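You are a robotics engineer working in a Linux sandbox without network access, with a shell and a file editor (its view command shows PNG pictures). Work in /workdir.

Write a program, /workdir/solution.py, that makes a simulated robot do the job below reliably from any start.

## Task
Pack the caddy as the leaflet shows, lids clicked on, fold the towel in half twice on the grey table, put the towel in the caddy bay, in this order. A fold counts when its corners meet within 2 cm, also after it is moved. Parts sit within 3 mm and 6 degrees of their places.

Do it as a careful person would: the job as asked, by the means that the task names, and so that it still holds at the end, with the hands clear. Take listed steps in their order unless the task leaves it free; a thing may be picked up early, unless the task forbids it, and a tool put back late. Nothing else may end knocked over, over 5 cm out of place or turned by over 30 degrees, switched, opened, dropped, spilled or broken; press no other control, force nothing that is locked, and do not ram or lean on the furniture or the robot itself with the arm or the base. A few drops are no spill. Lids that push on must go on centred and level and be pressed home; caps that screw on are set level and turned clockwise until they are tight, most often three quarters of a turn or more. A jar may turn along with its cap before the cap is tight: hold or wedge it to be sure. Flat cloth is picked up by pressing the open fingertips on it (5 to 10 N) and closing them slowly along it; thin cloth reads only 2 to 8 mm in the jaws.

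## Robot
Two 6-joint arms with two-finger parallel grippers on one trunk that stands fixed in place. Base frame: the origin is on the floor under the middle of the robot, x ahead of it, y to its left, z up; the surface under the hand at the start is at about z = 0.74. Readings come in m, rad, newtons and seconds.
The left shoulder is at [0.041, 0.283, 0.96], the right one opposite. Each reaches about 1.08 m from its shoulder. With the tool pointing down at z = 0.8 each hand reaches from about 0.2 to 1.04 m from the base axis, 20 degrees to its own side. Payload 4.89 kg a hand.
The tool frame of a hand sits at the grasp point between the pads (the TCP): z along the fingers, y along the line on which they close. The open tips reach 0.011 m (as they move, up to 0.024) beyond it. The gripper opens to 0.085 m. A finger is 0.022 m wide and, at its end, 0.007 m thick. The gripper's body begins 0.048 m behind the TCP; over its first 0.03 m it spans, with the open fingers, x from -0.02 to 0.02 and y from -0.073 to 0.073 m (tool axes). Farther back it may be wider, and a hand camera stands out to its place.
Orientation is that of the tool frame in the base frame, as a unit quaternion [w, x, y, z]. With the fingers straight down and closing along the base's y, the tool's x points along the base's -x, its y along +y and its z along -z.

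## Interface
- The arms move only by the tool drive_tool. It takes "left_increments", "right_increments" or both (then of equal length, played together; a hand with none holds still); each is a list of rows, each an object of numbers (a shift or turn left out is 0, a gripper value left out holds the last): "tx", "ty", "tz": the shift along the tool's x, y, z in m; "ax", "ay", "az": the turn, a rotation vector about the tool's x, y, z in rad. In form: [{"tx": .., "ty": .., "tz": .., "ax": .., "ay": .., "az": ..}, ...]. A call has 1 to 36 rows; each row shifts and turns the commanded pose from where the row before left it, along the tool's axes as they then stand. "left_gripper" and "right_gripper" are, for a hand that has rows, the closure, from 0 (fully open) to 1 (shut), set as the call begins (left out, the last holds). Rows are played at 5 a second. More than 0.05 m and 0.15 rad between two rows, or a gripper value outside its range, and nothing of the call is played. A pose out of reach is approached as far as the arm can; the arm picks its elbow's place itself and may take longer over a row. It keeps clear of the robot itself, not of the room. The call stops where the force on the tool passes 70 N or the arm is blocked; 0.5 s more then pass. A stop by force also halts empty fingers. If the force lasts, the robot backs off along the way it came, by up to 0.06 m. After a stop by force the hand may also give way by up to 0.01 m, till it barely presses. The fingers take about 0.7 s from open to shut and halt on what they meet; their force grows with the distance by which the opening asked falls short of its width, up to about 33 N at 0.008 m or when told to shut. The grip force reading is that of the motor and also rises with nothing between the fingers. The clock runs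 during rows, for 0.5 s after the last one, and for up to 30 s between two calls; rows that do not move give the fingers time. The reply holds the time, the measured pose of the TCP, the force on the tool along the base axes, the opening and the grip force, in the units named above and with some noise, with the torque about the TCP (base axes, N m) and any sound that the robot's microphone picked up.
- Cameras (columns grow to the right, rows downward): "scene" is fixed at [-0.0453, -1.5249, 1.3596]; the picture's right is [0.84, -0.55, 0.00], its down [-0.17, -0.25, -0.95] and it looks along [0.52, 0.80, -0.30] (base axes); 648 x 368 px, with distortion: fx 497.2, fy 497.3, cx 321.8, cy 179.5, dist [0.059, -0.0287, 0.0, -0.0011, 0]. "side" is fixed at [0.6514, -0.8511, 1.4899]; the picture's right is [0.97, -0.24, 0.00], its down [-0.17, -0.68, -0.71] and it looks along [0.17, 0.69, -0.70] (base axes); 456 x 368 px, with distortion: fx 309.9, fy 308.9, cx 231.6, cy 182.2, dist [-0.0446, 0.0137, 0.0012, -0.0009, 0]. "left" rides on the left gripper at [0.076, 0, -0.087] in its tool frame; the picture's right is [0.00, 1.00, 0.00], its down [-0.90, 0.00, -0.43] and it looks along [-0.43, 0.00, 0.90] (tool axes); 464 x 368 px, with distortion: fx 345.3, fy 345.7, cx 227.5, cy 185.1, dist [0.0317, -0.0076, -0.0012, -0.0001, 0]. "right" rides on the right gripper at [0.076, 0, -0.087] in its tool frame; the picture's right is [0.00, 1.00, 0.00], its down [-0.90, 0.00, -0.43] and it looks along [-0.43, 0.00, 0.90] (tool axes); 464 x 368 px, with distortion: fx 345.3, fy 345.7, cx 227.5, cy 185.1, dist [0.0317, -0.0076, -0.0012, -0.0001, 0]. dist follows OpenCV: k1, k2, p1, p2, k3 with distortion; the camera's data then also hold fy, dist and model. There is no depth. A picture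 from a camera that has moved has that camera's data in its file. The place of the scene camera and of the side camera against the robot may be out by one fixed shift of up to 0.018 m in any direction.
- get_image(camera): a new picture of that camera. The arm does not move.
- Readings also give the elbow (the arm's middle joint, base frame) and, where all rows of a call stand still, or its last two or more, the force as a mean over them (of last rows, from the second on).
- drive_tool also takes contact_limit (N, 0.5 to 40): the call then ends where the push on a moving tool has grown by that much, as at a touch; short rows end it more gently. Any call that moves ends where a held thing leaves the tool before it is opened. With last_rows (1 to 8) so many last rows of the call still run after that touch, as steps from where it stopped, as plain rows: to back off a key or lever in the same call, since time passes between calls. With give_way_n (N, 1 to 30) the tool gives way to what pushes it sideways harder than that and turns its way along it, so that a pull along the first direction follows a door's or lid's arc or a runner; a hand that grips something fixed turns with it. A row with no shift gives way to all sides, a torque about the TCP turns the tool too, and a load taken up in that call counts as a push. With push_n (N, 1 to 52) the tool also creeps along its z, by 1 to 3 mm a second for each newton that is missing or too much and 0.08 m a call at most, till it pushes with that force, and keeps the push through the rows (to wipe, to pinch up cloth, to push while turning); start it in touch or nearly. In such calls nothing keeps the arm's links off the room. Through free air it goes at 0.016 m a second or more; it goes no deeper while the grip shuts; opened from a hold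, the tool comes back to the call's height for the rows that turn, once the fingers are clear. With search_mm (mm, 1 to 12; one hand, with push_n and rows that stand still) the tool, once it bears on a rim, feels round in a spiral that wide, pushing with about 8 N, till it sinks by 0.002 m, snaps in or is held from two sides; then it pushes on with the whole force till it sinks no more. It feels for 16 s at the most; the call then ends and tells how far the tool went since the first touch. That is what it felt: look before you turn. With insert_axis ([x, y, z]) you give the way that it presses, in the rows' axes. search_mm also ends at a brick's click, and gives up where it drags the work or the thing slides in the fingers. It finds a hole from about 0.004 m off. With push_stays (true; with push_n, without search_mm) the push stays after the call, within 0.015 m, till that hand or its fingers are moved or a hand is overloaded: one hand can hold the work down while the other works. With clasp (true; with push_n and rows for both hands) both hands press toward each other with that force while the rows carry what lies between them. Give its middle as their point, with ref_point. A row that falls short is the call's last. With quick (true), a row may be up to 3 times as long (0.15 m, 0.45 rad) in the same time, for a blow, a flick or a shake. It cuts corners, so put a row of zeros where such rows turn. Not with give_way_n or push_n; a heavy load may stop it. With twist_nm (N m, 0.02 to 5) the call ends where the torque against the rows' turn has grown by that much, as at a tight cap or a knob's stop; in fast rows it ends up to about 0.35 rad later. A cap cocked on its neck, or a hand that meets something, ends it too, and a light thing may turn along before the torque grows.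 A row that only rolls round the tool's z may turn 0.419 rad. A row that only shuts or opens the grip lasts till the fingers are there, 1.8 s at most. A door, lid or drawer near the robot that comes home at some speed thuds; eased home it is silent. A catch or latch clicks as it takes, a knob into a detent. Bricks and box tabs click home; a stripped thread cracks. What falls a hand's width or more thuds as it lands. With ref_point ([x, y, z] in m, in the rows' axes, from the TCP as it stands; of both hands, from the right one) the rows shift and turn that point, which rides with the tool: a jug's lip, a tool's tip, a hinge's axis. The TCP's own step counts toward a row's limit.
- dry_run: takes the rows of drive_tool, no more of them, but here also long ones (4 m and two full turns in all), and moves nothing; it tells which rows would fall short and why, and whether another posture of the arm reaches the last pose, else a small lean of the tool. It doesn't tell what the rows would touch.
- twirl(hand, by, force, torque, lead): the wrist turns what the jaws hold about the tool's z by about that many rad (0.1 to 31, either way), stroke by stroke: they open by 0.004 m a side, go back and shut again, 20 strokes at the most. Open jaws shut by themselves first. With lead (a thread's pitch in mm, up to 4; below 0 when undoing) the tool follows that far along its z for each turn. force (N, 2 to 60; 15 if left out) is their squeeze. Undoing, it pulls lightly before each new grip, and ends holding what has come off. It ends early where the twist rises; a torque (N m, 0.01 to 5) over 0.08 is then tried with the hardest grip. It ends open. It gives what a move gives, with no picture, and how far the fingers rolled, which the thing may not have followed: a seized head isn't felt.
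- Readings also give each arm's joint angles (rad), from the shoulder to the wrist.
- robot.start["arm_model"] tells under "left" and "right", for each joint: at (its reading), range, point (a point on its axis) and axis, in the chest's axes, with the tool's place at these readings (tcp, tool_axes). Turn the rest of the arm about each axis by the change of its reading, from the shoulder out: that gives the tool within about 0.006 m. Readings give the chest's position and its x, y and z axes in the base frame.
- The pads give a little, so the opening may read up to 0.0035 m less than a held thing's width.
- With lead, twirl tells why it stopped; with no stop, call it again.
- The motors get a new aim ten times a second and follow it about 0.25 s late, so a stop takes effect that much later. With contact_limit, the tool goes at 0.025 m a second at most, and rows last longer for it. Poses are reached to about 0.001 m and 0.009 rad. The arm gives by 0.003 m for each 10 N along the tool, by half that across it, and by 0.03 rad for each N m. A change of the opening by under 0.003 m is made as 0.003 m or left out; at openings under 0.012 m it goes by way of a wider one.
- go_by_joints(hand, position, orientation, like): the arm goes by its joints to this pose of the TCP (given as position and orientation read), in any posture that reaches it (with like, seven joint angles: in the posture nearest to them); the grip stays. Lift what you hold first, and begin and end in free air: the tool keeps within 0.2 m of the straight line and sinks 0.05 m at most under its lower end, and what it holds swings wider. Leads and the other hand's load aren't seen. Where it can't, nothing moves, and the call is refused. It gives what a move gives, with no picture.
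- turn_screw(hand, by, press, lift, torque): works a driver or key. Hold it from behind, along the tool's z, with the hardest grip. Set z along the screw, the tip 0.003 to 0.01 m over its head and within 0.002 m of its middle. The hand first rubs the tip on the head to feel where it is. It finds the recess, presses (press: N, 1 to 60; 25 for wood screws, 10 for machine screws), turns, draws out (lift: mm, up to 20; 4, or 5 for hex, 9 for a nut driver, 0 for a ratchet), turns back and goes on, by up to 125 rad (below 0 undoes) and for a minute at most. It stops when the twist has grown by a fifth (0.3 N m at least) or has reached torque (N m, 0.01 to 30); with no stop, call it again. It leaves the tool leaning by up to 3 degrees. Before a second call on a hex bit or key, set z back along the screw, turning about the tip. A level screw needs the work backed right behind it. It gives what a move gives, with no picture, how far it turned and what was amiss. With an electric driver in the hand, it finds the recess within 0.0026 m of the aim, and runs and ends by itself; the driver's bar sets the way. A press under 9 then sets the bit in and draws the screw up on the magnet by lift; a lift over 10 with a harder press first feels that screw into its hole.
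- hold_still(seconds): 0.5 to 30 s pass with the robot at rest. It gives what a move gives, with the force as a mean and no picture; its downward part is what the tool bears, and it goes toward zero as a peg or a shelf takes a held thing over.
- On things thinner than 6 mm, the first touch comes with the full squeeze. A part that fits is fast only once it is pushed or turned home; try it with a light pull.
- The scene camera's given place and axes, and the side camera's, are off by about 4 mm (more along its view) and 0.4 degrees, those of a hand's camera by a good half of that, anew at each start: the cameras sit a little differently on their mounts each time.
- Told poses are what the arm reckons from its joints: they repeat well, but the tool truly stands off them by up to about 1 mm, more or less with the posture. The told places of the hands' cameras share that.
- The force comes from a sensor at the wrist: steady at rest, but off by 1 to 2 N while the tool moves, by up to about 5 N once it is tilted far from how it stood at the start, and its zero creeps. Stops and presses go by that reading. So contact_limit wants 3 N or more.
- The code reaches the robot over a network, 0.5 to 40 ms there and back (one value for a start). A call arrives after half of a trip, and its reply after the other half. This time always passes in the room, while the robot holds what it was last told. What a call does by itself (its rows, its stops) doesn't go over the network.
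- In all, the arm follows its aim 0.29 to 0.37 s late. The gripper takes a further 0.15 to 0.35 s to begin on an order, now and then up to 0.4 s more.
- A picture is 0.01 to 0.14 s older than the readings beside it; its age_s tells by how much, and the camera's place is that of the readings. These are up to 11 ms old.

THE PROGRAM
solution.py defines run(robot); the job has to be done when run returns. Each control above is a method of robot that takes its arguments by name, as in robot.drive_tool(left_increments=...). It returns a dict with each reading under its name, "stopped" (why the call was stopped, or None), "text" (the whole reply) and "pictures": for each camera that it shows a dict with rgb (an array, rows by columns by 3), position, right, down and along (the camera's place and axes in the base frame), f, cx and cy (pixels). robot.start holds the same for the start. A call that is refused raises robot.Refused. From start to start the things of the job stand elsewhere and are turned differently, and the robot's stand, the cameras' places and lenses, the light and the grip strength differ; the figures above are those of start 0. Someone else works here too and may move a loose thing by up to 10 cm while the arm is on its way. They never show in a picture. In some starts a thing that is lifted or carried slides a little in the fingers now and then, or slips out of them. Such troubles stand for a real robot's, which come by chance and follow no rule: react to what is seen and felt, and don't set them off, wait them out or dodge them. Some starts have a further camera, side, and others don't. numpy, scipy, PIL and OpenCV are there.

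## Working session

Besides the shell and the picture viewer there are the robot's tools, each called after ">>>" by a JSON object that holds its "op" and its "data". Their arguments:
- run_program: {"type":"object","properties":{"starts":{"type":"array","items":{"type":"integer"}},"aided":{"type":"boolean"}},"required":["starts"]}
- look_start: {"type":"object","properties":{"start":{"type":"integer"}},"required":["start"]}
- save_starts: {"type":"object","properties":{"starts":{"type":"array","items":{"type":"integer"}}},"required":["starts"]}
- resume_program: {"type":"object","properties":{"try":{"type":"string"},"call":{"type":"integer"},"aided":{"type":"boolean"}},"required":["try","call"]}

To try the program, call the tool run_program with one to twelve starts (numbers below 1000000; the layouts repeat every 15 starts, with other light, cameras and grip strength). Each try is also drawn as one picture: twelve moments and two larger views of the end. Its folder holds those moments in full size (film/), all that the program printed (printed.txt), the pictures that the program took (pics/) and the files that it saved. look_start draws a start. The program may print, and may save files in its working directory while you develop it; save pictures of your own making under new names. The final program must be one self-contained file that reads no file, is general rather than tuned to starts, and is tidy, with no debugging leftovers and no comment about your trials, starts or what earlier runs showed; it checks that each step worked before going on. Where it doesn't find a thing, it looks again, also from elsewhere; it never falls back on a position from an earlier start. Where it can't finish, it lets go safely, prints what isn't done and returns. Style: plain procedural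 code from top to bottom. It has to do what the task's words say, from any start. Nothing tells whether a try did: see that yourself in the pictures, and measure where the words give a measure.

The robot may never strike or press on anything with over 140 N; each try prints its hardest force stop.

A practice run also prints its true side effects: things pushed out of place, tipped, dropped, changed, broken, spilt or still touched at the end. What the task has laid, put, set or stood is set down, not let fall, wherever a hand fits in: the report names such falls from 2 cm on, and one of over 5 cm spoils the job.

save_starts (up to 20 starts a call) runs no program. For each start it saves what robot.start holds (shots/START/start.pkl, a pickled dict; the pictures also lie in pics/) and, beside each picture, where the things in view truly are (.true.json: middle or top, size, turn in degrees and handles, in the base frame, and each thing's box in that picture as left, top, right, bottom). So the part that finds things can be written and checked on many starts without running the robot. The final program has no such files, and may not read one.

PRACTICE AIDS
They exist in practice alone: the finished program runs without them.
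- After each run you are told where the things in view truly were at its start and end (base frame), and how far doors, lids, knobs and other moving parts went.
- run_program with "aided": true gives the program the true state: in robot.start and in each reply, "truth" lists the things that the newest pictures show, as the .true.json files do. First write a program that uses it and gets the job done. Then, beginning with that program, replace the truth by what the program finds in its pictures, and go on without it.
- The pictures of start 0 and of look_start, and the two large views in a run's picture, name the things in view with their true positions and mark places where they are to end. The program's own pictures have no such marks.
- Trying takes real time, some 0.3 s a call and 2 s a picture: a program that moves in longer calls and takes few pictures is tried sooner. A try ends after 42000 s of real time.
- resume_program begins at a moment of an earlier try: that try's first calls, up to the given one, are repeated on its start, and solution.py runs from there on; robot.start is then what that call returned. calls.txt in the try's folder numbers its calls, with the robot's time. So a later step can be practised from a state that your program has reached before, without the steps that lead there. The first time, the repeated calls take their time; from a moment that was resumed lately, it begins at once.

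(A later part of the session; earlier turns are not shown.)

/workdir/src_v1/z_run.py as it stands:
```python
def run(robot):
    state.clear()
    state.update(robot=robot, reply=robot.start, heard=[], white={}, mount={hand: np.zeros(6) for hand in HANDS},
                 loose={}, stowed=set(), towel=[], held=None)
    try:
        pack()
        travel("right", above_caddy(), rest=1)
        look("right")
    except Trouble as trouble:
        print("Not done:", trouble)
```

```bash
cd /workdir && cat src/e_towel.py src/z_run.py src/dev.py
```

```text
# ---------------------------------------------------------------- towel (experiment 1, aided)
BAYS=[[0.73,-0.37],[0.73,-0.416],[0.737,-0.403],[0.735,-0.448],[0.736,-0.449],[0.741,-0.31],[0.74,-0.318],[0.741,-0.36],[0.726,-0.389],[0.716,-0.497],[0.731,-0.341],[0.743,-0.307],[0.724,-0.372],[0.732,-0.45],[0.723,-0.309]]

def true_corners(tag):
    for cam in ("scene",):
        r = state["robot"].get_image(camera=cam)
        t = [x for x in r["truth"] if x["name"] == "towel"] or [x for x in state["truth"] or [] if x["name"] == "towel"]
        if t: state["tw"] = t[0]
    t = state["tw"]
    note(tag, np.array(t["own_corners"]).tolist(), "open", t["lies_open"], "top", t["top_z"], {k: v for k, v in t.items() if k not in ("name","centre","corners","top_z","own_corners","lies_open","box")})
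    return np.array(t["own_corners"])


def leaning(hand, pose, spare=0.012):
    outward = unit(pose[:2] - PAN_AXIS[hand][:2])
    pose = pose.copy()
    for _ in range(45):
        if spare_reach(hand, pose) >= spare:
            break
        pose[3:5] += DEGREE * outward
    return pose


def tips(hand, point, height, yaw, opening=0.005, lean=(0, 0)):
    pose = pose_at((*point[:2], TABLE + height + tip_reach(opening)), yaw)
    pose[3:5] = lean
    pose = leaning(hand, pose)
    return backed(np.array([*point[:2], TABLE + height, *pose[3:]]), tip_reach(opening))


def pinch(spots, opening=0.042, height=0.012, push=7):
    hands = list(spots)
    paths = {hand: [leaning(hand, at_height(pose_of(hand), max(0.9, min(1.0, pose_of(hand)[2])))), tips(hand, p, 0.1, yaw, opening), tips(hand, p, height, yaw, opening)] for hand, (p, yaw) in spots.items()}
    move_hands(paths, openings={hand: opening for hand in hands}, rest=1)
    wait(hands, 6 + int(height / 0.004), push_n=push)
    note("pressed", [(tips_of(h).round(4).tolist(), reading(h, "force").tolist()) for h in hands])
    for hand in hands: look(hand)
    for width in np.linspace(opening, 0, 5)[1:]:
        wait(hands, 2, width, push_n=push)
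    wait(hands, 2, 0.0, push_n=push)
    note("pinched", [(float(reading(h, "opening")), tips_of(h).round(4).tolist()) for h in hands])
    for hand in hands: look(hand)


def unpinch(hands, opening=0.042):
    for hand in hands: look(hand)
    wait(hands, 3, opening)
    move_hands({hand: [leaning(hand, raised(pose_of(hand), 0.02)), leaning(hand, raised(pose_of(hand), 0.07))] for hand in hands}, step=0.02)
    for hand in hands: look(hand)


def survey(tag, ym):
    move_hands({"left": [leaning("left", at_height(pose_of("left"), max(0.9, pose_of("left")[2]))), pose_at((0.68, ym, 1.12))],
                "right": [leaning("right", at_height(pose_of("right"), max(0.98, pose_of("right")[2]))), pose_at((0.62, ym - 0.38, 1.1))]},
               openings={hand: FULL_OPENING for hand in HANDS}, rest=1)
    look("left")
    return true_corners(tag)


def near_yaw(angle, about=0.0):
    return about + wrapped(angle - about, np.pi)


def do_towel():
    k = int(np.argmin(length(np.array(BAYS) - state["bay0"])))
    left_wall = placed(state["caddy"], [(-0.096, 0.1375), (0.165, 0.1375)])[:, 1].max()
    ym = max(0.08, left_wall + 0.31)
    note("layout", k, "ym", ym)
    travel("right", pose_at((0.62, ym - 0.38, 1.1)))
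    c = survey("heap", ym + 0.15)
    inward = bearing(np.array(state["tw"]["centre"])[:2] - c[3, :2])
    pinch({"left": (c[3, :2] + 0.035 * heading(inward), inward)})
    here = tips_of("left")
    move_hands({"right": [pose_at((0.55, -0.45, 1.1))]})
    move("left", tips("left", here, 0.08, inward), tips("left", (0.72, here[1] - 0.08), 0.46, -np.pi / 2), tips("left", (0.72, ym - 0.17), 0.46, -np.pi / 2), rest=2)
    true_corners("hang1")
    move("left", tips("left", (0.72, ym + 0.26), 0.06, -np.pi / 2), tips("left", (0.72, ym + 0.29), 0.03, -np.pi / 2), step=0.035)
    move("right", pose_at((0.68, ym - 0.12, 1.0)), rest=1)
    look("right")
    c = true_corners("laid1")
    inward = bearing(c[3, :2] - c[1, :2])
    yaw = near_yaw(inward, -np.pi / 2)
    pinch({"right": (c[1, :2] + 0.03 * heading(inward), yaw)}, height=0.025)
    yaws = {"left": -np.pi / 2, "right": -np.pi / 2}
    def both(stations, span, lean=0.0, **options):
        move_hands({hand: [tips(hand, (x, ym + side * span / 2), z, yaws[hand], lean=(lean, 0)) for x, z in stations] for hand, side in zip(HANDS, (1, -1))}, **options)
        note("forces", [(reading(h, "force").tolist(), float(reading(h, "opening"))) for h in HANDS])
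    move_hands({h: [leaning(h, raised(pose_of(h), 0.05))] for h in HANDS})
    both([(0.66, 0.27), (0.56, 0.27)], 0.39, rest=2)
    true_corners("hang2")
    both([(0.56, 0.15), (0.70, 0.08), (0.86, 0.02), (0.87, 0.008)], 0.39, step=0.035)
    unpinch(HANDS)
    c = survey("laid2", ym)[:, :2]
    # long edge 3-0: left on 3, right on 0
    ins = {"left": bearing(unit(c[0] - c[3]) + unit(c[1] - c[3])), "right": bearing(unit(c[3] - c[0]) + unit(c[1] - c[0]))}
    turn = wrapped(np.pi / 2 - bearing(c[3] - c[0]))
    yaws = {hand: near_yaw(ins[hand], -turn / 2) for hand in HANDS}
    pinch({"left": (c[3] + 0.03 * heading(ins["left"]), yaws["left"]), "right": (c[0] + 0.03 * heading(ins["right"]), yaws["right"])}, height=0.025)
    yaws = {hand: yaws[hand] + turn for hand in HANDS}
    move_hands({h: [leaning(h, raised(pose_of(h), 0.12))] for h in HANDS})
    both([(0.66, 0.3), (0.56, 0.3)], 0.335, rest=2)
    true_corners("hang3")
    both([(0.56, 0.16), (0.70, 0.08), (0.86, 0.02), (0.87, 0.008)], 0.34, step=0.035)
    unpinch(HANDS)
    c = survey("flat", ym)[:, :2]
    # fold 1: far edge (3, 0) onto near edge (2, 1)
    across = unit(c[2] + c[1] - c[3] - c[0]); along = unit(c[3] + c[2] - c[0] - c[1])
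    variant, end_tilt = k % 4, (0, 45, 25)[k % 3] * DEGREE
    deep, aside, closing = [(0.012, 0.025, 0.0), (0.012, 0.012, 45), (0.010, 0.013, 90), (0.011, 0.010, 0.0)][variant]
    note("variant", variant, end_tilt)
    spots, goals = {}, {}
    for hand, side, own, mate in (("left", 1, 3, 2), ("right", -1, 0, 1)):
        yaws[hand] = near_yaw(bearing(across) - side * closing * DEGREE, 0.01 * side if closing < 90 else -1.0)
        spots[hand] = c[own] + deep * across - side * aside * along
        goals[hand] = c[mate] - deep * across - side * aside * along
    pinch({hand: (spots[hand], yaws[hand]) for hand in HANDS})
    size = length(goals["left"] - spots["left"])
    arc = [((1 - np.cos(a)) / 2, 0.012 + 0.42 * size * np.sin(a)) for a in np.linspace(0, np.pi, 13)[1:]]
    move_hands({hand: [tips(hand, spots[hand] + f * (goals[hand] - spots[hand]), z + 0.008 * f * np.sin(end_tilt), yaws[hand], lean=-across * end_tilt * f) for f, z in arc] for hand in HANDS}, step=0.04, rest=1)
    true_corners("over1")
    unpinch(HANDS)
    c = survey("fold1", ym)[:, :2]
    # fold 2: left end onto right end, left hand
    ends = (c[3] + c[2]) / 2, (c[0] + c[1]) / 2
    along = unit(ends[0] - ends[1]); across = np.array([along[1], -along[0]])
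    variant = (k // 2) % 3
    deep, aside, closing = [(0.014, 0.05, 0), (0.014, 0.028, 0), (0.015, 0.05, 90)][variant]
    note("variant2", variant)
    yaw = near_yaw(bearing(along) + closing * DEGREE, -1.0)
    spot, goal = ends[0] - deep * along + aside * across, ends[1] + deep * along + aside * across
    move_hands({"right": [pose_at((0.55, -0.5, 1.1))]})
    pinch({"left": (spot, yaw)}, height=0.02, opening=0.05)
    size = length(goal - spot)
    arc = [((1 - np.cos(a)) / 2, 0.02 + 0.42 * size * np.sin(a)) for a in np.linspace(0, np.pi, 15)[1:]]
    move("left", *[tips("left", spot + f * (goal - spot), z, yaw, lean=along * 30 * DEGREE * f * (k % 2)) for f, z in arc], step=0.045, rest=1)
    true_corners("over2")
    unpinch(["left"], 0.05)
    survey("fold2", ym)


def run(robot):
    state.clear()
    state.update(robot=robot, reply=robot.start, heard="", white={}, mount={hand: np.zeros(6) for hand in HANDS},
                 loose={}, stowed=set(), mouth={}, towel=[], held=None)
    try:
        pack()
        do_towel()
    except Trouble as trouble:
        print("Not done:", trouble)


# ======== development only
import pickle as _pk, time as _time, sys as _sys, builtins as _bi
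np.set_printoptions(precision=4, suppress=True, linewidth=200)
_LOG=open('log.txt','w'); _N=[0,0]
def print(*a):
    t=state.get('reply',{}).get('t',0)
    s=' '.join(('%.4f'%x if isinstance(x,(float,np.floating)) else str(x)) for x in a).replace('np.float64','').replace('np.float32','')
    _LOG.write('[%6.1f c%d] %s\n'%(t,_N[1],s)); _LOG.flush()
    if s.startswith('Not done'): _bi.print(s)
note=print
def _stack(): 
    f=_sys._getframe(2); o=[]
    while f and f.f_code.co_name!='run':
        if f.f_code.co_name not in('w','attempt','move_hands','follow','drive','<lambda>','stow_next','pack'): o.append(f.f_code.co_name)
        f=f.f_back
    return '<'.join(o[:4])
class _R:
    def __init__(s,r): s.r=r; s.start=r.start; s.Refused=r.Refused
    def drive_tool(s,**k):
        _N[1]+=1; r=s.r.drive_tool(**k)
        ex=[l for l in r['text'].split('\n') if not l.startswith(('left','right','chest','t:'))]
        ex=[l[:260] for l in ex if 'changed by as much as was asked' not in l]
        if ex: state['reply']=r; print('   !',_stack(),ex)
        return r
    def get_image(s,camera):
        _N[1]+=1; r=s.r.get_image(camera=camera); _N[0]+=1
        tag=_stack().split('<'); tag=tag[1] if tag[0]=='look' and len(tag)>1 else tag[0]
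        st={k:v for k,v in state.items() if k not in('robot','reply')}
        _pk.dump((r['pictures'][camera],r.get('truth'),{k:v for k,v in state['reply'].items() if k not in('pictures','truth')},st),open('%03d_%s_%s.pkl'%(_N[1],camera,tag),'wb'))
        state['truth']=r.get('truth')
        return r
    def __getattr__(s,n): return getattr(s.r,n)
def _trace(n,show=True):
    f=globals()[n]
    def w(*a,**k):
        r=f(*a,**k)
        print(n,*[x for x in a if isinstance(x,(str,tuple,float))],'->',r if show else '')
        return r
    w.__name__=n; globals()[n]=w
for _n in ('find_caddy','find_rack','find_dividers','read_leaflet','pick','sight'): _trace(_n)
_cal=calibrate
def calibrate():
    _cal(); print('calibrated',state['caddy'],state['mount']['right']*1000)
_run=run
_pack=pack
def pack():
    tr=state['robot'].start.get('truth') or []
    for t in tr:
        if t['name']=='caddy bay': state['bay0']=np.array(t['top'][:2])
        if t['name']=='towel': state['tw']=t
    _pack(); print('PACKED')
def run(robot):
    t=_time.time()
    try: _run(_R(robot))
    except Exception:
        import traceback; print(traceback.format_exc()); raise
    finally: print('wall',_time.time()-t)
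_att=attempt
def attempt(step,*a,**k):
    try: return _att(step,*a,tries=3)
    except Trouble as t: print('GAVE UP',t)
```

```bash
cd /workdir && cat src/c_vision.py
```

```text
# ---------------------------------------------------------------- seeing

def make_view(picture, hand, pose, opening):
    """A picture without distortion or colour cast, with its camera and what the fingers hide."""
    lens = np.array([[picture["f"], 0, picture["cx"]], [0, picture.get("fy", picture["f"]), picture["cy"]],
                     [0, 0, 1.0]])
    size = picture["rgb"].shape[1::-1]
    maps = cv2.initUndistortRectifyMap(lens, np.array(picture.get("dist", np.zeros(5)), float), None, lens,
                                       size, cv2.CV_32FC1)
    rgb = cv2.remap(picture["rgb"].astype(np.float32), *maps, cv2.INTER_CUBIC, borderMode=cv2.BORDER_REPLICATE)
    view = {"hand": hand, "lens": lens, "size": size, "position": np.array(picture["position"], float),
            "axes": np.array([picture["right"], picture["down"], picture["along"]], float)}
    view["clear"] = np.zeros(size[::-1], np.uint8)
    view["clear"][3:-3, 3:-3] = 1
    for side in (-1, 1):
        finger = [(x * half, side * (opening / 2 + y), tip_reach(opening) + z) for x in (-1, 1)
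                  for half, y, z in ((0.013, -0.002, 0.001), (0.013, 0.009, 0.001), (0.014, 0.021, -0.025),
                                     (0.018, 0.062 - opening / 3, -0.06), (0.013, -0.003, -0.06))]
        corners = project(view, pose[:3] + np.array(finger) @ tool_axes(pose).T)
        cv2.fillConvexPoly(view["clear"], cv2.convexHull(corners.astype(np.int32)), 0)
    if hand not in state["white"]:
        pixels = cv2.blur(rgb, (5, 5))[view["clear"] > 0]
        top = pixels.max(1)
        grey = np.median(pixels[(pixels.min(1) > 0.78 * top) & (top > 50) & (top < 235)], axis=0)
        state["white"][hand] = (grey / grey.mean()).astype(np.float32)
    view["rgb"] = np.maximum(rgb, 0) / state["white"][hand]
    view["grey"] = view["rgb"].mean(2)
    view["hsv"] = cv2.cvtColor(cv2.GaussianBlur(view["rgb"], (0, 0), 0.8), cv2.COLOR_RGB2HSV)
    return view


def look(hand):
    picture = state["robot"].get_image(camera=hand)["pictures"][hand]
    return make_view(picture, hand, pose_of(hand), float(reading(hand, "opening")))


def camera(view):
    """Position and axes of the view's camera, put right by what is known of its mount."""
    mount = state["mount"][view["hand"]]
    return view["position"] + mount[:3] @ view["axes"], Rotation.from_rotvec(mount[3:]).as_matrix() @ view["axes"]


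def project(view, points):
    position, axes = camera(view)
    seen = (np.asarray(points, float) - position) @ (view["lens"] @ axes).T
    return seen[..., :2] / np.maximum(seen[..., 2:], 0.01)


def on_level(view, pixels, z):
    """Where the lines of sight through pixels meet the level plane at height z."""
    position, axes = camera(view)
    pixels = np.asarray(pixels, float)
    sight = np.concatenate([pixels, np.ones_like(pixels[..., :1])], -1) @ np.linalg.inv(view["lens"] @ axes).T
    return (position + sight * (z - position[2]) / np.minimum(sight[..., 2:], -1e-6))[..., :2]


def sample(image, pixels):
    pixels = np.asarray(pixels, np.float32)
    flat = pixels.reshape(-1, pixels.shape[-2], 2)
    values = cv2.remap(image.astype(np.float32), flat[..., 0], flat[..., 1], cv2.INTER_LINEAR)
    return values.reshape(pixels.shape[:-1] + image.shape[2:])


def plan_grid(middle, half_x, half_y, cell):
    """Table points as a picture: x grows with the row and y with the column."""
    xs, ys = (np.arange(-half, half, cell) for half in (half_x, half_y))
    return np.stack(np.meshgrid(xs + middle[0], ys + middle[1], indexing="ij"), -1)


def plan_view(view, image, grid, z):
    return sample(image, project(view, np.dstack([grid, np.full(grid.shape[:2], z)])))


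def painted(view, colour):
    hue, tolerance, least, most = PAINT[colour]
    h, s, v = cv2.split(view["hsv"])
    return ((np.abs(wrapped(h - hue, 360)) < tolerance) & (s > least) & (s <= most) & (v > 14)
            & (view["clear"] > 0)).astype(np.uint8)


def tint(view, colour):
    """How much of a colour each pixel has, in a measure that mixes evenly across a blurred edge."""
    pure = cv2.cvtColor(np.array([[[PAINT[colour][0], 1, 1]]], np.float32), cv2.COLOR_HSV2RGB)[0, 0]
    return view["rgb"] @ unit(pure - pure.mean())


def blobs(mask, least):
    """The pixels (column, row) of each patch of a mask, the largest first."""
    count, labels, stats, _ = cv2.connectedComponentsWithStats(mask.astype(np.uint8))
    order = sorted(range(1, count), key=lambda k: -stats[k, cv2.CC_STAT_AREA])
    return [np.argwhere(labels == k)[:, ::-1] for k in order if stats[k, cv2.CC_STAT_AREA] >= least]


def disc_mean(image, radius):
    reach = int(np.ceil(radius))
    disc = (np.hypot(*np.mgrid[-reach:reach + 1, -reach:reach + 1]) <= radius).astype(np.float32)
    return cv2.filter2D(image.astype(np.float32), -1, disc / disc.sum(), borderType=cv2.BORDER_CONSTANT)


# A shape is a list of convex parts; each part is given by the closed loops that span it.

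def loop(corners, spacing):
    corners = np.array(corners, float)
    return np.concatenate([np.linspace(a, b, max(1, int(length(b - a) / spacing)), endpoint=False)
                           for a, b in zip(corners, np.roll(corners, -1, 0))])


def box_part(x0, x1, y0, y1, heights, spacing):
    return [loop([(x0, y0, z), (x1, y0, z), (x1, y1, z), (x0, y1, z)], spacing) for z in heights]


def round_shape(profile):
    angles = np.arange(60) * np.pi / 30
    rings = [np.c_[radius * heading(angles).T, np.full(60, z)] for radius, z in profile]
    return [[a, b] for a, b in zip(rings, rings[1:])]


def caddy_shape():
    return [box_part(-0.096, 0.1, -0.1375, 0.1375, (TABLE, BAY_TOP), 0.005),
            box_part(0.094, 0.165, -0.1375, 0.1375, (TABLE, ROW_TOP), 0.005),
            box_part(-0.064, 0.0134, -0.1925, -0.135, (TABLE, TABLE + 0.0125), 0.005)]


def bottle_shape(foot):
    profile = [(0.028, z) for z in np.arange(0.003, 0.065, 0.01)]
    profile += [(0.027, 0.072), (0.025, 0.087), (0.027, 0.102), (0.028, 0.112), (NECK / 2, 0.124),
                (NECK / 2, 0.132), (NECK / 2, BOTTLE_HEIGHT)]
    return round_shape([(radius, foot + z) for radius, z in profile])


def lid_shape(foot):
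    return round_shape([(LID_WIDTH / 2, foot), (LID_WIDTH / 2, foot + LID_HEIGHT - 0.001)])


def display_shape(foot):
    return [box_part(DISPLAY_X - 0.0083, DISPLAY_X + 0.0083, -0.0174, 0.0174, [foot + WATCH_HEIGHT], 0.001)]


def divider_shape(foot):
    """The bright upper edge of a divider: its top and the two bevels."""
    edge = [(-0.0315, 0.056), (-0.0157, DIVIDER_HEIGHT), (0.0157, DIVIDER_HEIGHT), (0.0315, 0.056)]
    return [[loop([(x0, -0.0015, foot + z0), (x1, -0.0015, foot + z1), (x1, 0.0015, foot + z1),
                   (x0, 0.0015, foot + z0)], 0.0007)] for (x0, z0), (x1, z1) in zip(edge, edge[1:])]


def outline(view, shape, place):
    """The points of a shape on its outline in a view, and the outward direction there."""
    fine = 3
    filled = np.zeros((view["size"][1] * fine, view["size"][0] * fine), np.uint8)
    points, ahead = [], []
    for part in shape:
        corners = (project(view, placed(place, np.concatenate(part))) + 0.5) * fine - 0.5
        cv2.fillConvexPoly(filled, cv2.convexHull(np.round(corners * 16).astype(np.int32)), 1, shift=4)
        for ring in part:
            points.append((ring + np.roll(ring, -1, 0)) / 2)
            ahead.append(np.roll(ring, -1, 0))
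    points, ahead = np.concatenate(points), np.concatenate(ahead)
    pixels = project(view, placed(place, points))
    normals = unit(project(view, placed(place, ahead)) - pixels)[:, ::-1] * [1, -1]
    outer, inner = (sample(filled, (pixels + way * 0.7 * normals + 0.5) * fine - 0.5) > 0.5 for way in (1, -1))
    normals[outer] *= -1
    keep = (outer != inner) & (sample(view["clear"], pixels) > 0.99)
    return points[keep], pixels[keep], normals[keep]


def find_edges(view, colour, pixels, normals, search):
    """How far out along each normal the thing ends, in pixels; not a number where that isn't seen.

    The thing is known by its colour or by being "light" or "dark" against what is around it.
    """
    steps = np.arange(-search - 2, search + 2.01, 0.5)
    lines = pixels[:, None] + steps[:, None] * normals[:, None]
    image = tint(view, colour) if colour in PAINT else view["grey"] * (1 if colour == "light" else -1)
    profile = sample(cv2.GaussianBlur(image, (0, 0), 0.7), lines)
    fall = (profile[:, :-2] - profile[:, 2:]) * (sample(view["clear"], lines)[:, 1:-1] > 0.99)
    if colour in PAINT:
        mask = painted(view, colour)
        inside, outside = (sample(mask, lines[:, 1:-1] + way * 2.5 * normals[:, None]) for way in (-1, 1))
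        allowed = (inside > 0.5) & (outside < 0.5)
    else:
        allowed = np.ones(fall.shape, bool)
    allowed[:, :2] = allowed[:, -2:] = False
    rows = np.arange(len(pixels))
    best = np.clip(np.argmax(fall * allowed, 1), 1, fall.shape[1] - 2)
    before, peak, after = (fall[rows, best + k] for k in (-1, 0, 1))
    offsets = steps[best + 1] + 0.25 * (after - before) / np.maximum(2 * peak - before - after, 1e-6)
    good = allowed[rows, best] & (peak >= np.maximum(before, after)) & (peak > (1.5 if colour in PAINT else 3.0))
    return np.where(good, offsets - 0.3 * (colour in PAINT), np.nan)


def fit(views, shape, colour, place, searches=(12, 5, 2.5), free="xyh"):
    """Fit a shape's outline to the edges in views.

    What may change: x, y, the heading (h), the height (z) and the mount of the views' camera (m).
    Gives the place, the change of height and the share of the outline that lies on an edge.
    """
    hand = views[0]["hand"]
    values = np.array([*place, 0.0, *state["mount"][hand]])
    chosen = np.array([name in free for name in "xyhzmmmmmm"])
    expected = np.array([0.05, 0.05, 0.3, 0.02, 0.003, 0.003, 0.003, 0.006, 0.006, 0.006])
    centre = np.array([*place, 0.0, *np.zeros(6)])
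    share = 0.0

    def misses(trial, marks):
        values[chosen] = trial
        state["mount"][hand] = values[4:].copy()
        return np.concatenate([((project(view, placed(values, points + [0, 0, values[3]])) - edges) * normals).sum(1)
                               for view, points, edges, normals in marks] + [((values - centre) / expected)[chosen]])

    for search in searches:
        marks, total = [], 0
        lifted = [[ring + [0, 0, values[3]] for ring in part] for part in shape]
        for view in views:
            points, pixels, normals = outline(view, lifted, values)
            if len(points) < 10:
                continue
            offsets = find_edges(view, colour, pixels, normals, search)
            seen = ~np.isnan(offsets)
            total += len(points)
            marks.append((view, points[seen] - [0, 0, values[3]], (pixels + offsets[:, None] * normals)[seen],
                          normals[seen]))
        if sum(len(mark[1]) for mark in marks) < 12:
            return values[:3], values[3], 0.0
        best = least_squares(misses, values[chosen], args=(marks,), loss="cauchy", f_scale=search / 4,
                             x_scale=expected[chosen], max_nfev=25).x
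        share = np.sum(np.abs(misses(best, marks)[:-chosen.sum()]) < 1.5) / total
    return values[:3], values[3], share


# ---------------------------------------------------------------- finding the things

def table_grid(cell):
    return plan_grid((0.87, -0.12), 0.3, 0.78, cell)


def ground(point):
    """The height of the table, or of the caddy's floor, at a point."""
    point = relative(state["caddy"], point)
    inside = np.all(np.abs(point - (0.034, 0.0)) < (0.129, 0.136)) or np.all(np.abs(point - POCKET) < (0.036, 0.027))
    return CADDY_FLOOR if inside else TABLE


def caddy_only(view):
    """The view without the bottles and lids that may stand before the caddy's outline."""
    covered = cv2.dilate(sum(painted(view, colour) for colour in COLOURS), np.ones((13, 13), np.uint8))
    return {**view, "clear": view["clear"] * (covered == 0)}


def find_caddy(view):
    """The caddy's place: blue just inside its outline and not just outside."""
    view, grid, guesses = caddy_only(view), table_grid(0.005), []
    blue, clear = (plan_view(view, image, grid, TABLE + 0.03) for image in (painted(view, "blue"), view["clear"]))
    for angle in np.arange(-30, 31, 4) * DEGREE:
        points = relative((0.0, 0.0, angle), plan_grid((0.0, 0.0), 0.25, 0.25, 0.005))
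        outside = (np.abs(points - (0.0345, 0.0)) - (0.1305, 0.1375)).max(-1)
        scores = cv2.filter2D(2 * blue - clear, -1, -np.sign(outside) * (np.abs(outside) < 0.03),
                              borderType=cv2.BORDER_CONSTANT)
        guesses.append((scores.max(), *grid[np.unravel_index(np.argmax(scores), scores.shape)], angle))
    place, _, share = fit([view], caddy_shape(), "blue", max(guesses)[1:], (16, 10, 5, 2.5))
    return place if share > 0.55 and len(outline(view, caddy_shape(), place)[0]) > 80 else None


def round_part(kind, foot):
    return bottle_shape(foot) if kind == "bottle" else lid_shape(foot)


def find_round(views, kind, colour):
    """The place of the bottle or the lid of a colour, outside the caddy's bottle row."""
    cell = 0.003
    grid = table_grid(cell)
    inside, seen, around = np.zeros((3, *grid.shape[:2]))
    for view in views:
        mask = painted(view, colour)
        for z in ((0.015, 0.045, 0.075, 0.11, 0.135) if kind == "bottle" else (0.01,)):
            paint, clear = (plan_view(view, image, grid, TABLE + z) for image in (mask, view["clear"]))
            inside += disc_mean(paint, 0.022 / cell)
            seen += disc_mean(clear, 0.022 / cell)
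            if kind == "lid":
                around += (25 * disc_mean(paint, 0.04 / cell) - 16 * disc_mean(paint, 0.032 / cell)) / 9
    score = (inside - 2 * around) / (seen + (1.0 if kind == "bottle" else 0.2))
    score[np.all(np.abs(relative(state["caddy"], grid) - (ROW_X, 0.0)) < (0.05, 0.15), axis=-1)] = 0
    for _ in range(3):
        point = grid[np.unravel_index(np.argmax(score), score.shape)]
        if score.max() < 0.4:
            break
        score[length(grid - point) < 0.03] = 0
        for view in views:
            place, _, share = fit([view], round_part(kind, ground(point)), colour, (*point, 0.0), (8, 4, 2.5), "xy")
            if share > 0.5 and length(place[:2] - point) < 0.015:
                return place
    return None


def find_watch(view, foot=TABLE):
    """The stopwatch's place, heading toward its buttons: a light display off the middle of a black case."""
    grid = table_grid(0.0015)
    grey, clear = (plan_view(view, image, grid, foot + WATCH_HEIGHT) for image in (view["grey"], view["clear"]))
    red = plan_view(view, tint(view, "red") * painted(view, "red"), grid, foot + WATCH_HEIGHT / 2)
    dark = cv2.morphologyEx(grey, cv2.MORPH_OPEN, cv2.getStructuringElement(cv2.MORPH_ELLIPSE, (15, 15)))
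    found = []
    for patch in blobs((grey > 1.7 * dark + 12) & (clear > 0.99), 130):
        middle, sides, angle = cv2.minAreaRect(grid[patch[:, 1], patch[:, 0]].astype(np.float32))
        if not (0.028 < max(sides) < 0.042 and 0.011 < min(sides) < 0.024):
            continue
        angle = angle * DEGREE + (np.pi / 2 if sides[0] > sides[1] else 0.0)
        signs = []
        for way in (angle, angle + np.pi):
            ahead, aside = np.moveaxis(relative((*middle, way), grid), -1, 0)
            buttons = np.hypot(ahead - 0.024, np.abs(aside) - 0.0105) < 0.005
            beyond_case = (np.abs(ahead - 0.034) < 0.004) & (np.abs(aside) < 0.01)
            signs.append(red[buttons].max(initial=0) + grey[beyond_case].sum() / 70)
        angle += np.pi * np.argmax(signs)
        place, _, share = fit([view], display_shape(foot), "light",
                              (*(middle - DISPLAY_X * heading(angle)), wrapped(angle)), (4, 2.5))
        if share > 0.7:
            found.append((max(signs) - min(signs), place))
    return max(found, key=lambda item: item[0])[1] if found else None


def find_rack(view):
    """The place of the wooden rack behind the caddy, heading along its grooves."""
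    grid = table_grid(0.002)
    wood = plan_view(view, painted(view, "brown"), grid, TABLE + 0.015) > 0.5
    wood = cv2.morphologyEx(wood.astype(np.uint8), cv2.MORPH_CLOSE, np.ones((9, 9), np.uint8))
    for patch in blobs(cv2.morphologyEx(wood, cv2.MORPH_OPEN, np.ones((9, 9), np.uint8)), 400):
        middle, sides, angle = cv2.minAreaRect(grid[patch[:, 1], patch[:, 0]].astype(np.float32))
        if 0.06 < max(sides) < 0.13 and 0.025 < min(sides) < 0.07:
            return np.array([*middle, wrapped(angle * DEGREE + (np.pi / 2 if sides[0] > sides[1] else 0.0), np.pi)])
    return None


def find_dividers(view, rack):
    """The places of the dividers in a view along the rack: thin light edges of a known course."""
    xs = np.linspace(-0.03, 0.03, 21)
    course = np.c_[xs, 0 * xs, CADDY_FLOOR + DIVIDER_HEIGHT - np.maximum(np.abs(xs) - 0.0157, 0) * 1.27]
    grid = plan_grid((0.0, 0.0), 0.036, 0.06, 0.001)
    grey = cv2.GaussianBlur(view["grey"], (0, 0), 1.0)
    angles = rack[2] + np.arange(-12, 13, 3) * DEGREE
    scores = []
    for angle in angles:
        points = np.pad(placed(rack, grid), ((0, 0), (0, 0), (0, 1)))[:, :, None] + placed((0, 0, angle), course)
        across = np.array([*(0.0035 * heading(angle + np.pi / 2)), 0.0])
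        edge, *flanks = (sample(grey, project(view, points + side * across)) for side in (0, -1, 1))
        scores.append(np.tanh(5 * (edge / (np.maximum(*flanks) + 1) - 1)).mean(-1))
    scores, found = np.array(scores), []
    for _ in range(3):
        k, row, column = np.unravel_index(np.argmax(scores), scores.shape)
        if scores[k, row, column] < 0.25:
            break
        scores[:, np.abs(grid[..., 1] - grid[row, column, 1]) < 0.025] = 0
        place, _, share = fit([view], divider_shape(CADDY_FLOOR), "light", (*placed(rack, grid[row, column]), angles[k]),
                              (3, 2, 1.5))
        if share > 0.5:
            found.append(place)
    return sorted(found, key=lambda place: place[1])


def towel_plan(view, cell, z=TABLE + 0.005):
    """A plan of the table, and in it the mask of the towel and of what the view shows."""
    grid = plan_grid((0.8, 0.0), 0.35, 0.7, cell)
    mask = painted(view, "pink") & ((view["hsv"][..., 1] < 0.62) | (painted(view, "red") == 0))
    cloth, clear = (plan_view(view, image, grid, z) for image in (mask, view["clear"]))
    return grid, cv2.morphologyEx((cloth > 0.5).astype(np.uint8), cv2.MORPH_OPEN, np.ones((3, 3), np.uint8)), clear > 0.99


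def find_towel(view, cell):
    """Points all over the towel."""
    grid, cloth, _ = towel_plan(view, cell)
    patches = blobs(cloth, 0.008 / cell ** 2)
    return grid[patches[0][:, 1], patches[0][:, 0]] if patches else None


def towel_outline(view, z=TABLE + 0.005):
    """The towel's outline, anticlockwise in steps of a millimetre, and which of its points are truly seen."""
    grid, cloth, clear = towel_plan(view, 0.001, z)
    contours = cv2.findContours(cloth, cv2.RETR_EXTERNAL, cv2.CHAIN_APPROX_NONE)[0]
    contour = max(contours, key=cv2.contourArea, default=None)
    if contour is None or cv2.contourArea(contour) < 600:
        raise Trouble("can't see the towel")
    columns, rows = contour[:, 0].T
    points = uniform_filter1d(grid[rows, columns], 3, axis=0, mode="wrap")
    seen = cv2.erode(clear.astype(np.uint8), np.ones((7, 7), np.uint8))[rows, columns] > 0
    gone = np.concatenate([[0.0], np.cumsum(length(np.diff(points, axis=0)))])
    index = np.searchsorted(gone, np.arange(0.0, gone[-1], 0.001))
    return points[index], seen[index]


def towel_corners(points, seen, span=40):
    """The outward corners of an outline: the tip, the two edges' ways from it, its angle and its crookedness."""
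    before, after = np.roll(points, span // 2, 0) - points, np.roll(points, -(span // 2), 0) - points
    angles = (bearing(before.T) - bearing(after.T)) % (2 * np.pi)
    corners = []
    for k in np.flatnonzero((angles < 135 * DEGREE) & (angles <= minimum_filter1d(angles, span, mode="wrap"))):
        sides = [np.take(np.arange(len(points)), k + way * np.arange(6, span), mode="wrap") for way in (1, -1)]
        sides = [points[side[seen[side]]] for side in sides]
        if not seen[k] or min(map(len, sides)) < 12:
            continue
        lines = [np.linalg.svd(side - side.mean(0), full_matrices=False) for side in sides]
        ways = np.array([axes[0] * np.sign(axes[0] @ (side.mean(0) - points[k])) for side, (_, _, axes) in zip(sides, lines)])
        normals = np.array([axes[1] for _, _, axes in lines])
        tip = np.linalg.lstsq(normals, [normal @ side.mean(0) for normal, side in zip(normals, sides)], rcond=None)[0]
        corners.append({"tip": tip if length(tip - points[k]) < 0.006 else points[k], "ways": ways,
                        "angle": np.arccos(np.clip(ways[0] @ ways[1], -1, 1)), "index": k,
                        "crooked": max(spread[1] for _, spread, _ in lines) / np.sqrt(span) + length(tip - points[k]) / 5})
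    return corners


def read_leaflet(view):
    """The colours of the four round bottle tops in the leaflet's plan, from the robot's left."""
    blue = painted(view, "blue") | (view["grey"] < 0.45 * np.percentile(view["grey"], 90))
    spots = []
    for colour in COLOURS:
        hue, tolerance = PAINT[colour][:2]
        h, s, _ = cv2.split(view["hsv"])
        for patch in blobs((np.abs(wrapped(h - hue, 360)) < tolerance + 2) & (s > 0.45) & (view["clear"] > 0), 50):
            middle, radius = cv2.minEnclosingCircle(patch.astype(np.float32))
            ring = np.array(middle) + (1.2 * radius + 1) * heading(np.arange(24) * np.pi / 12).T
            if len(patch) > 0.55 * np.pi * radius ** 2 and sample(blue, ring).mean() > 0.5:
                spots.append((colour, np.array(middle), radius))
    for _, middle, radius in spots:
        row = [(on_level(view, pixel, TABLE)[1], colour) for colour, pixel, _ in spots
               if length(pixel - middle) < 9.5 * radius and abs(pixel[1] - middle[1]) < 1.5 * radius]
        if sorted(colour for _, colour in row) == sorted(COLOURS):
            return [colour for _, colour in sorted(row, reverse=True)]
    return None
```

```bash
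cd /workdir; cat off.py pk.py mont.py t_towel.py; ls runs | tail -30
```

```text
import pickle,cv2,numpy as np,glob,sys
np.set_printoptions(precision=4,suppress=True,linewidth=200)
exec(open('/workdir/final.py').read())
from mont import mont
def lv(f):
    pic,truth,reply,st=pickle.load(open(f,'rb'))
    state.clear(); state.update(st); state['reply']=reply
    hand=f.split('/')[-1].split('_')[1]
    return make_view(pic,hand,pose_of(hand),float(reading(hand,'opening'))),truth
def img(view,k=2):
    im=np.clip(view['rgb'][:,:,::-1],0,255).astype(np.uint8)
    return cv2.resize(im,None,fx=k,fy=k,interpolation=cv2.INTER_CUBIC)
def dots(im,px,col=(0,255,255),k=2,r=1):
    for p in np.reshape(px,(-1,2)):
        if np.isfinite(p).all() and np.abs(p).max()<5000: cv2.circle(im,tuple(np.round(((p+.5)*k-.5)*8).astype(int)),r*8,col,-1,shift=3)
def tr(truth,name): return [t for t in truth if name in t['name']]
import sys,pickle,cv2
from mont import mont
f=sys.argv[4:]
mont([pickle.load(open(x,'rb'))[0]['rgb'][:,:,::-1] for x in f],sys.argv[1],int(sys.argv[2]),float(sys.argv[3]),[x.split('/')[-1] for x in f])
import sys, cv2, numpy as np
def mont(ims, out, cols=3, scale=1.0, labels=None):
    ims=[cv2.imread(i) if isinstance(i,str) else i for i in ims]
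    ims=[cv2.resize(i,None,fx=scale,fy=scale,interpolation=cv2.INTER_CUBIC if scale>1 else cv2.INTER_AREA) for i in ims]
    ims=[cv2.cvtColor(i,cv2.COLOR_GRAY2BGR) if i.ndim==2 else i for i in ims]
    h=max(i.shape[0] for i in ims); w=max(i.shape[1] for i in ims)
    rows=(len(ims)+cols-1)//cols
    M=np.zeros((rows*h,cols*w,3),np.uint8)
    for k,i in enumerate(ims):
        i=i.copy()
        if labels: cv2.putText(i,str(labels[k]),(4,14),cv2.FONT_HERSHEY_SIMPLEX,0.5,(0,255,255),1,cv2.LINE_AA)
        M[k//cols*h:k//cols*h+i.shape[0],k%cols*w:k%cols*w+i.shape[1]]=i
    cv2.imwrite(out,M)
if __name__=='__main__':
    f=sys.argv[4:]
    mont(f,sys.argv[1],int(sys.argv[2]),float(sys.argv[3]),[ '/'.join(x.split('/')[-3::2]) for x in f])
exec(open('/workdir/fake.py').read())
look=lambda h:None
def true_corners(tag):
    ym=0.1
    c={'heap':np.array(state['tw']['own_corners'])[:,:2],'laid1':[[.7,.1],[.72,-.05],[.75,.2],[.72,.42]],'laid2':[[.66,0.0],[.87,-.14],[.66,.2],[.87,.34]],
       'flat':[[.89,-.1],[.63,-.1],[.63,.3],[.89,.3]],'fold1':[[.63,-.1],[.63,-.1],[.63,.3],[.63,.3]]}.get(tag,np.zeros((4,2)))
    return np.c_[np.array(c),np.zeros(4)]
for s in (0,9,11,4):
    layout(s); do_towel(); print(s,state['robot'].t)
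003_start6
003_start8
005_start0
005_start1
005_start2
005_start3
006_start0
006_start1
006_start10
006_start11
006_start12
006_start3
006_start4
006_start5
006_start6
006_start7
006_start8
006_start9
007_start0
007_start1
007_start10
007_start11
007_start2
007_start3
007_start4
007_start5
007_start6
007_start7
007_start8
007_start9
```

```bash
cd /workdir && ls runs/007_start0 | tail -40; sed -n '/PACKED/,$p' runs/007_start0/log.txt | cut -c1-330 | head -60; cat fake.py
```

```text
176_right_pick.pkl
185_right_click_lid.pkl
195_left_locate.pkl
197_right_locate.pkl
199_right_pick.pkl
210_right_search_for.pkl
211_left_locate.pkl
213_right_locate.pkl
215_right_pick.pkl
223_right_click_lid.pkl
234_left_locate.pkl
236_right_locate.pkl
238_right_pick.pkl
250_right_pick.pkl
258_right_click_lid.pkl
267_right_search_for.pkl
269_right_pick.pkl
281_right_pick.pkl
289_right_stow_watch.pkl
301_right_search_for.pkl
303_right_search_for.pkl
305_right_search_for.pkl
307_right_pick.pkl
315_right_stow_watch.pkl
321_right_stow_watch.pkl
324_left_survey.pkl
325_scene_true_corners.pkl
328_left_pinch.pkl
334_left_pinch.pkl
337_scene_true_corners.pkl
340_right_do_towel.pkl
341_scene_true_corners.pkl
344_right_pinch.pkl
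calls.txt
film
film.png
log.txt
pics
printed.txt
solution.py
[ 540.8 c321] PACKED
[ 540.8 c321] layout 0 ym 0.0887
[ 547.2 c325] heap [[0.889, 0.351, 0.743], [0.908, 0.199, 0.743], [0.805, 0.199, 0.796], [0.671, 0.371, 0.743]] open 0.4200 top 0.7960 {}
[ 552.7 c327] pressed [([0.7014, 0.351, 0.7436], [-0.8, 0.2, 7.0])]
[ 564.6 c333] pinched [(0.0, [0.7022, 0.3509, 0.7435])]
[ 572.0 c337] hang1 [[0.889, 0.351, 0.743], [0.908, 0.199, 0.743], [0.803, 0.224, 0.787], [0.672, 0.386, 0.743]] open 0.4300 top 0.7950 {}
[ 579.6 c341] laid1 [[0.889, 0.351, 0.743], [0.908, 0.199, 0.743], [0.803, 0.224, 0.787], [0.672, 0.386, 0.743]] open 0.4300 top 0.7950 {}
[ 586.5 c343] pressed [([0.8939, 0.2238, 0.754], [-0.1, 0.5, 3.0])]
[ 605.5 c348]    ! wait<pinch<do_towel ['stopped in row 2 (right hand): the held thing left the tool; the commanded pose is now the measured one']
[ 605.5 c348] Not done: what the hand held slipped out of the fingers
[ 605.5 c348] wall 2154.8898
# kinematic stand-in: catches coding errors and reach problems offline (no physics, no real pictures)
import json,sys,time,pickle
import numpy as np
src=open('/workdir/final.py').read()
exec(src); np.set_printoptions(precision=3,suppress=True,linewidth=200)
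note=lambda *a:None
LOG=[]
class Fake:
    def __init__(s):
        s.p={'left':np.array([.58,.21,1.06]),'right':np.array([.68,-.38,1.04])}; s.R={h:POINTING_DOWN.copy() for h in HANDS}; s.o={h:.085 for h in HANDS}; s.t=0; s.start=s.rep()
    def rep(s):
        r={'text':'heard: snap','stopped':None,'t':s.t}
        for h in HANDS:
            x,y,z,w=Rotation.from_matrix(s.R[h]).as_quat(); r.update({h+'_position':s.p[h].copy(),h+'_orientation':[w,x,y,z],h+'_opening':s.o[h],h+'_force':[0,0,0]})
        return r
    def drive_tool(s,**k):
        n=0
        for h in HANDS:
            if h+'_gripper' in k:
                s.o[h]=.085*(1-k[h+'_gripper'])
                if len(k[h+'_increments'])==1 and s.o[h]<.06 and round(s.o[h]+.008,4) in (NECK,LID_WIDTH,WATCH_LENGTH,WATCH_WIDTH): s.o[h]+=.008
                if s.o[h]<.002: s.o[h]=.003
            rows=k.get(h+'_increments',[]); n=max(n,len(rows))
            for r in rows:
                d=np.array([r.get(a,0) for a in('tx','ty','tz')]); a=np.array([r.get(a,0) for a in('ax','ay','az')])
                assert length(d)<=.05 and length(a)<=.15,(d,a)
                s.p[h]=s.p[h]+s.R[h]@d; s.R[h]=s.R[h]@Rotation.from_rotvec(a).as_matrix()
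                state['reply']=s.rep(); pose=pose_of(h); LOG.append((h,pose,state['held'] and state['held']['thing']))
                if spare_reach(h,pose)<0: print('  out of reach',h,pose,spare_reach(h,pose),sys._getframe(4).f_code.co_name)
        s.t+=n*.2+.5
        return s.rep()
def layout(s):
    T=json.load(open(f'/workdir/shots/{s}/pics/000_scene.true.json'))['things']; g=lambda n:[x for x in T if x['name']==n]
    b=g('caddy bay')[0]; robot=Fake(); state.clear()
    state.update(robot=robot,reply=robot.start,heard='',held=None,mouth={},order=list(COLOURS),caddy=np.array([*b['top'][:2],np.radians(b['yaw']+90)]),rack=np.array([*g('caddy divider')[1]['centre'][:2],0]),stowed=set(),loose={})
    tw=g('towel')[0]; cs=np.array(tw['corners'])[:,:2]; state['towel']=np.concatenate([np.linspace(a,b,8) for a,b in zip(cs,np.roll(cs,1,0))]); state['tw']=tw; state['bay0']=np.array(b['top'][:2])
    for k,n in(('bottle','sports bottle'),('lid','bottle lid')):
        for c,x in zip(COLOURS,g(n)): state['loose'][k,c]=np.array([*x['centre'][:2],0])
    w=g('black stopwatch')[0]; state['loose'][WATCH]=np.array([*w['centre'][:2],wrapped(np.radians(w['yaw']+90))])
```

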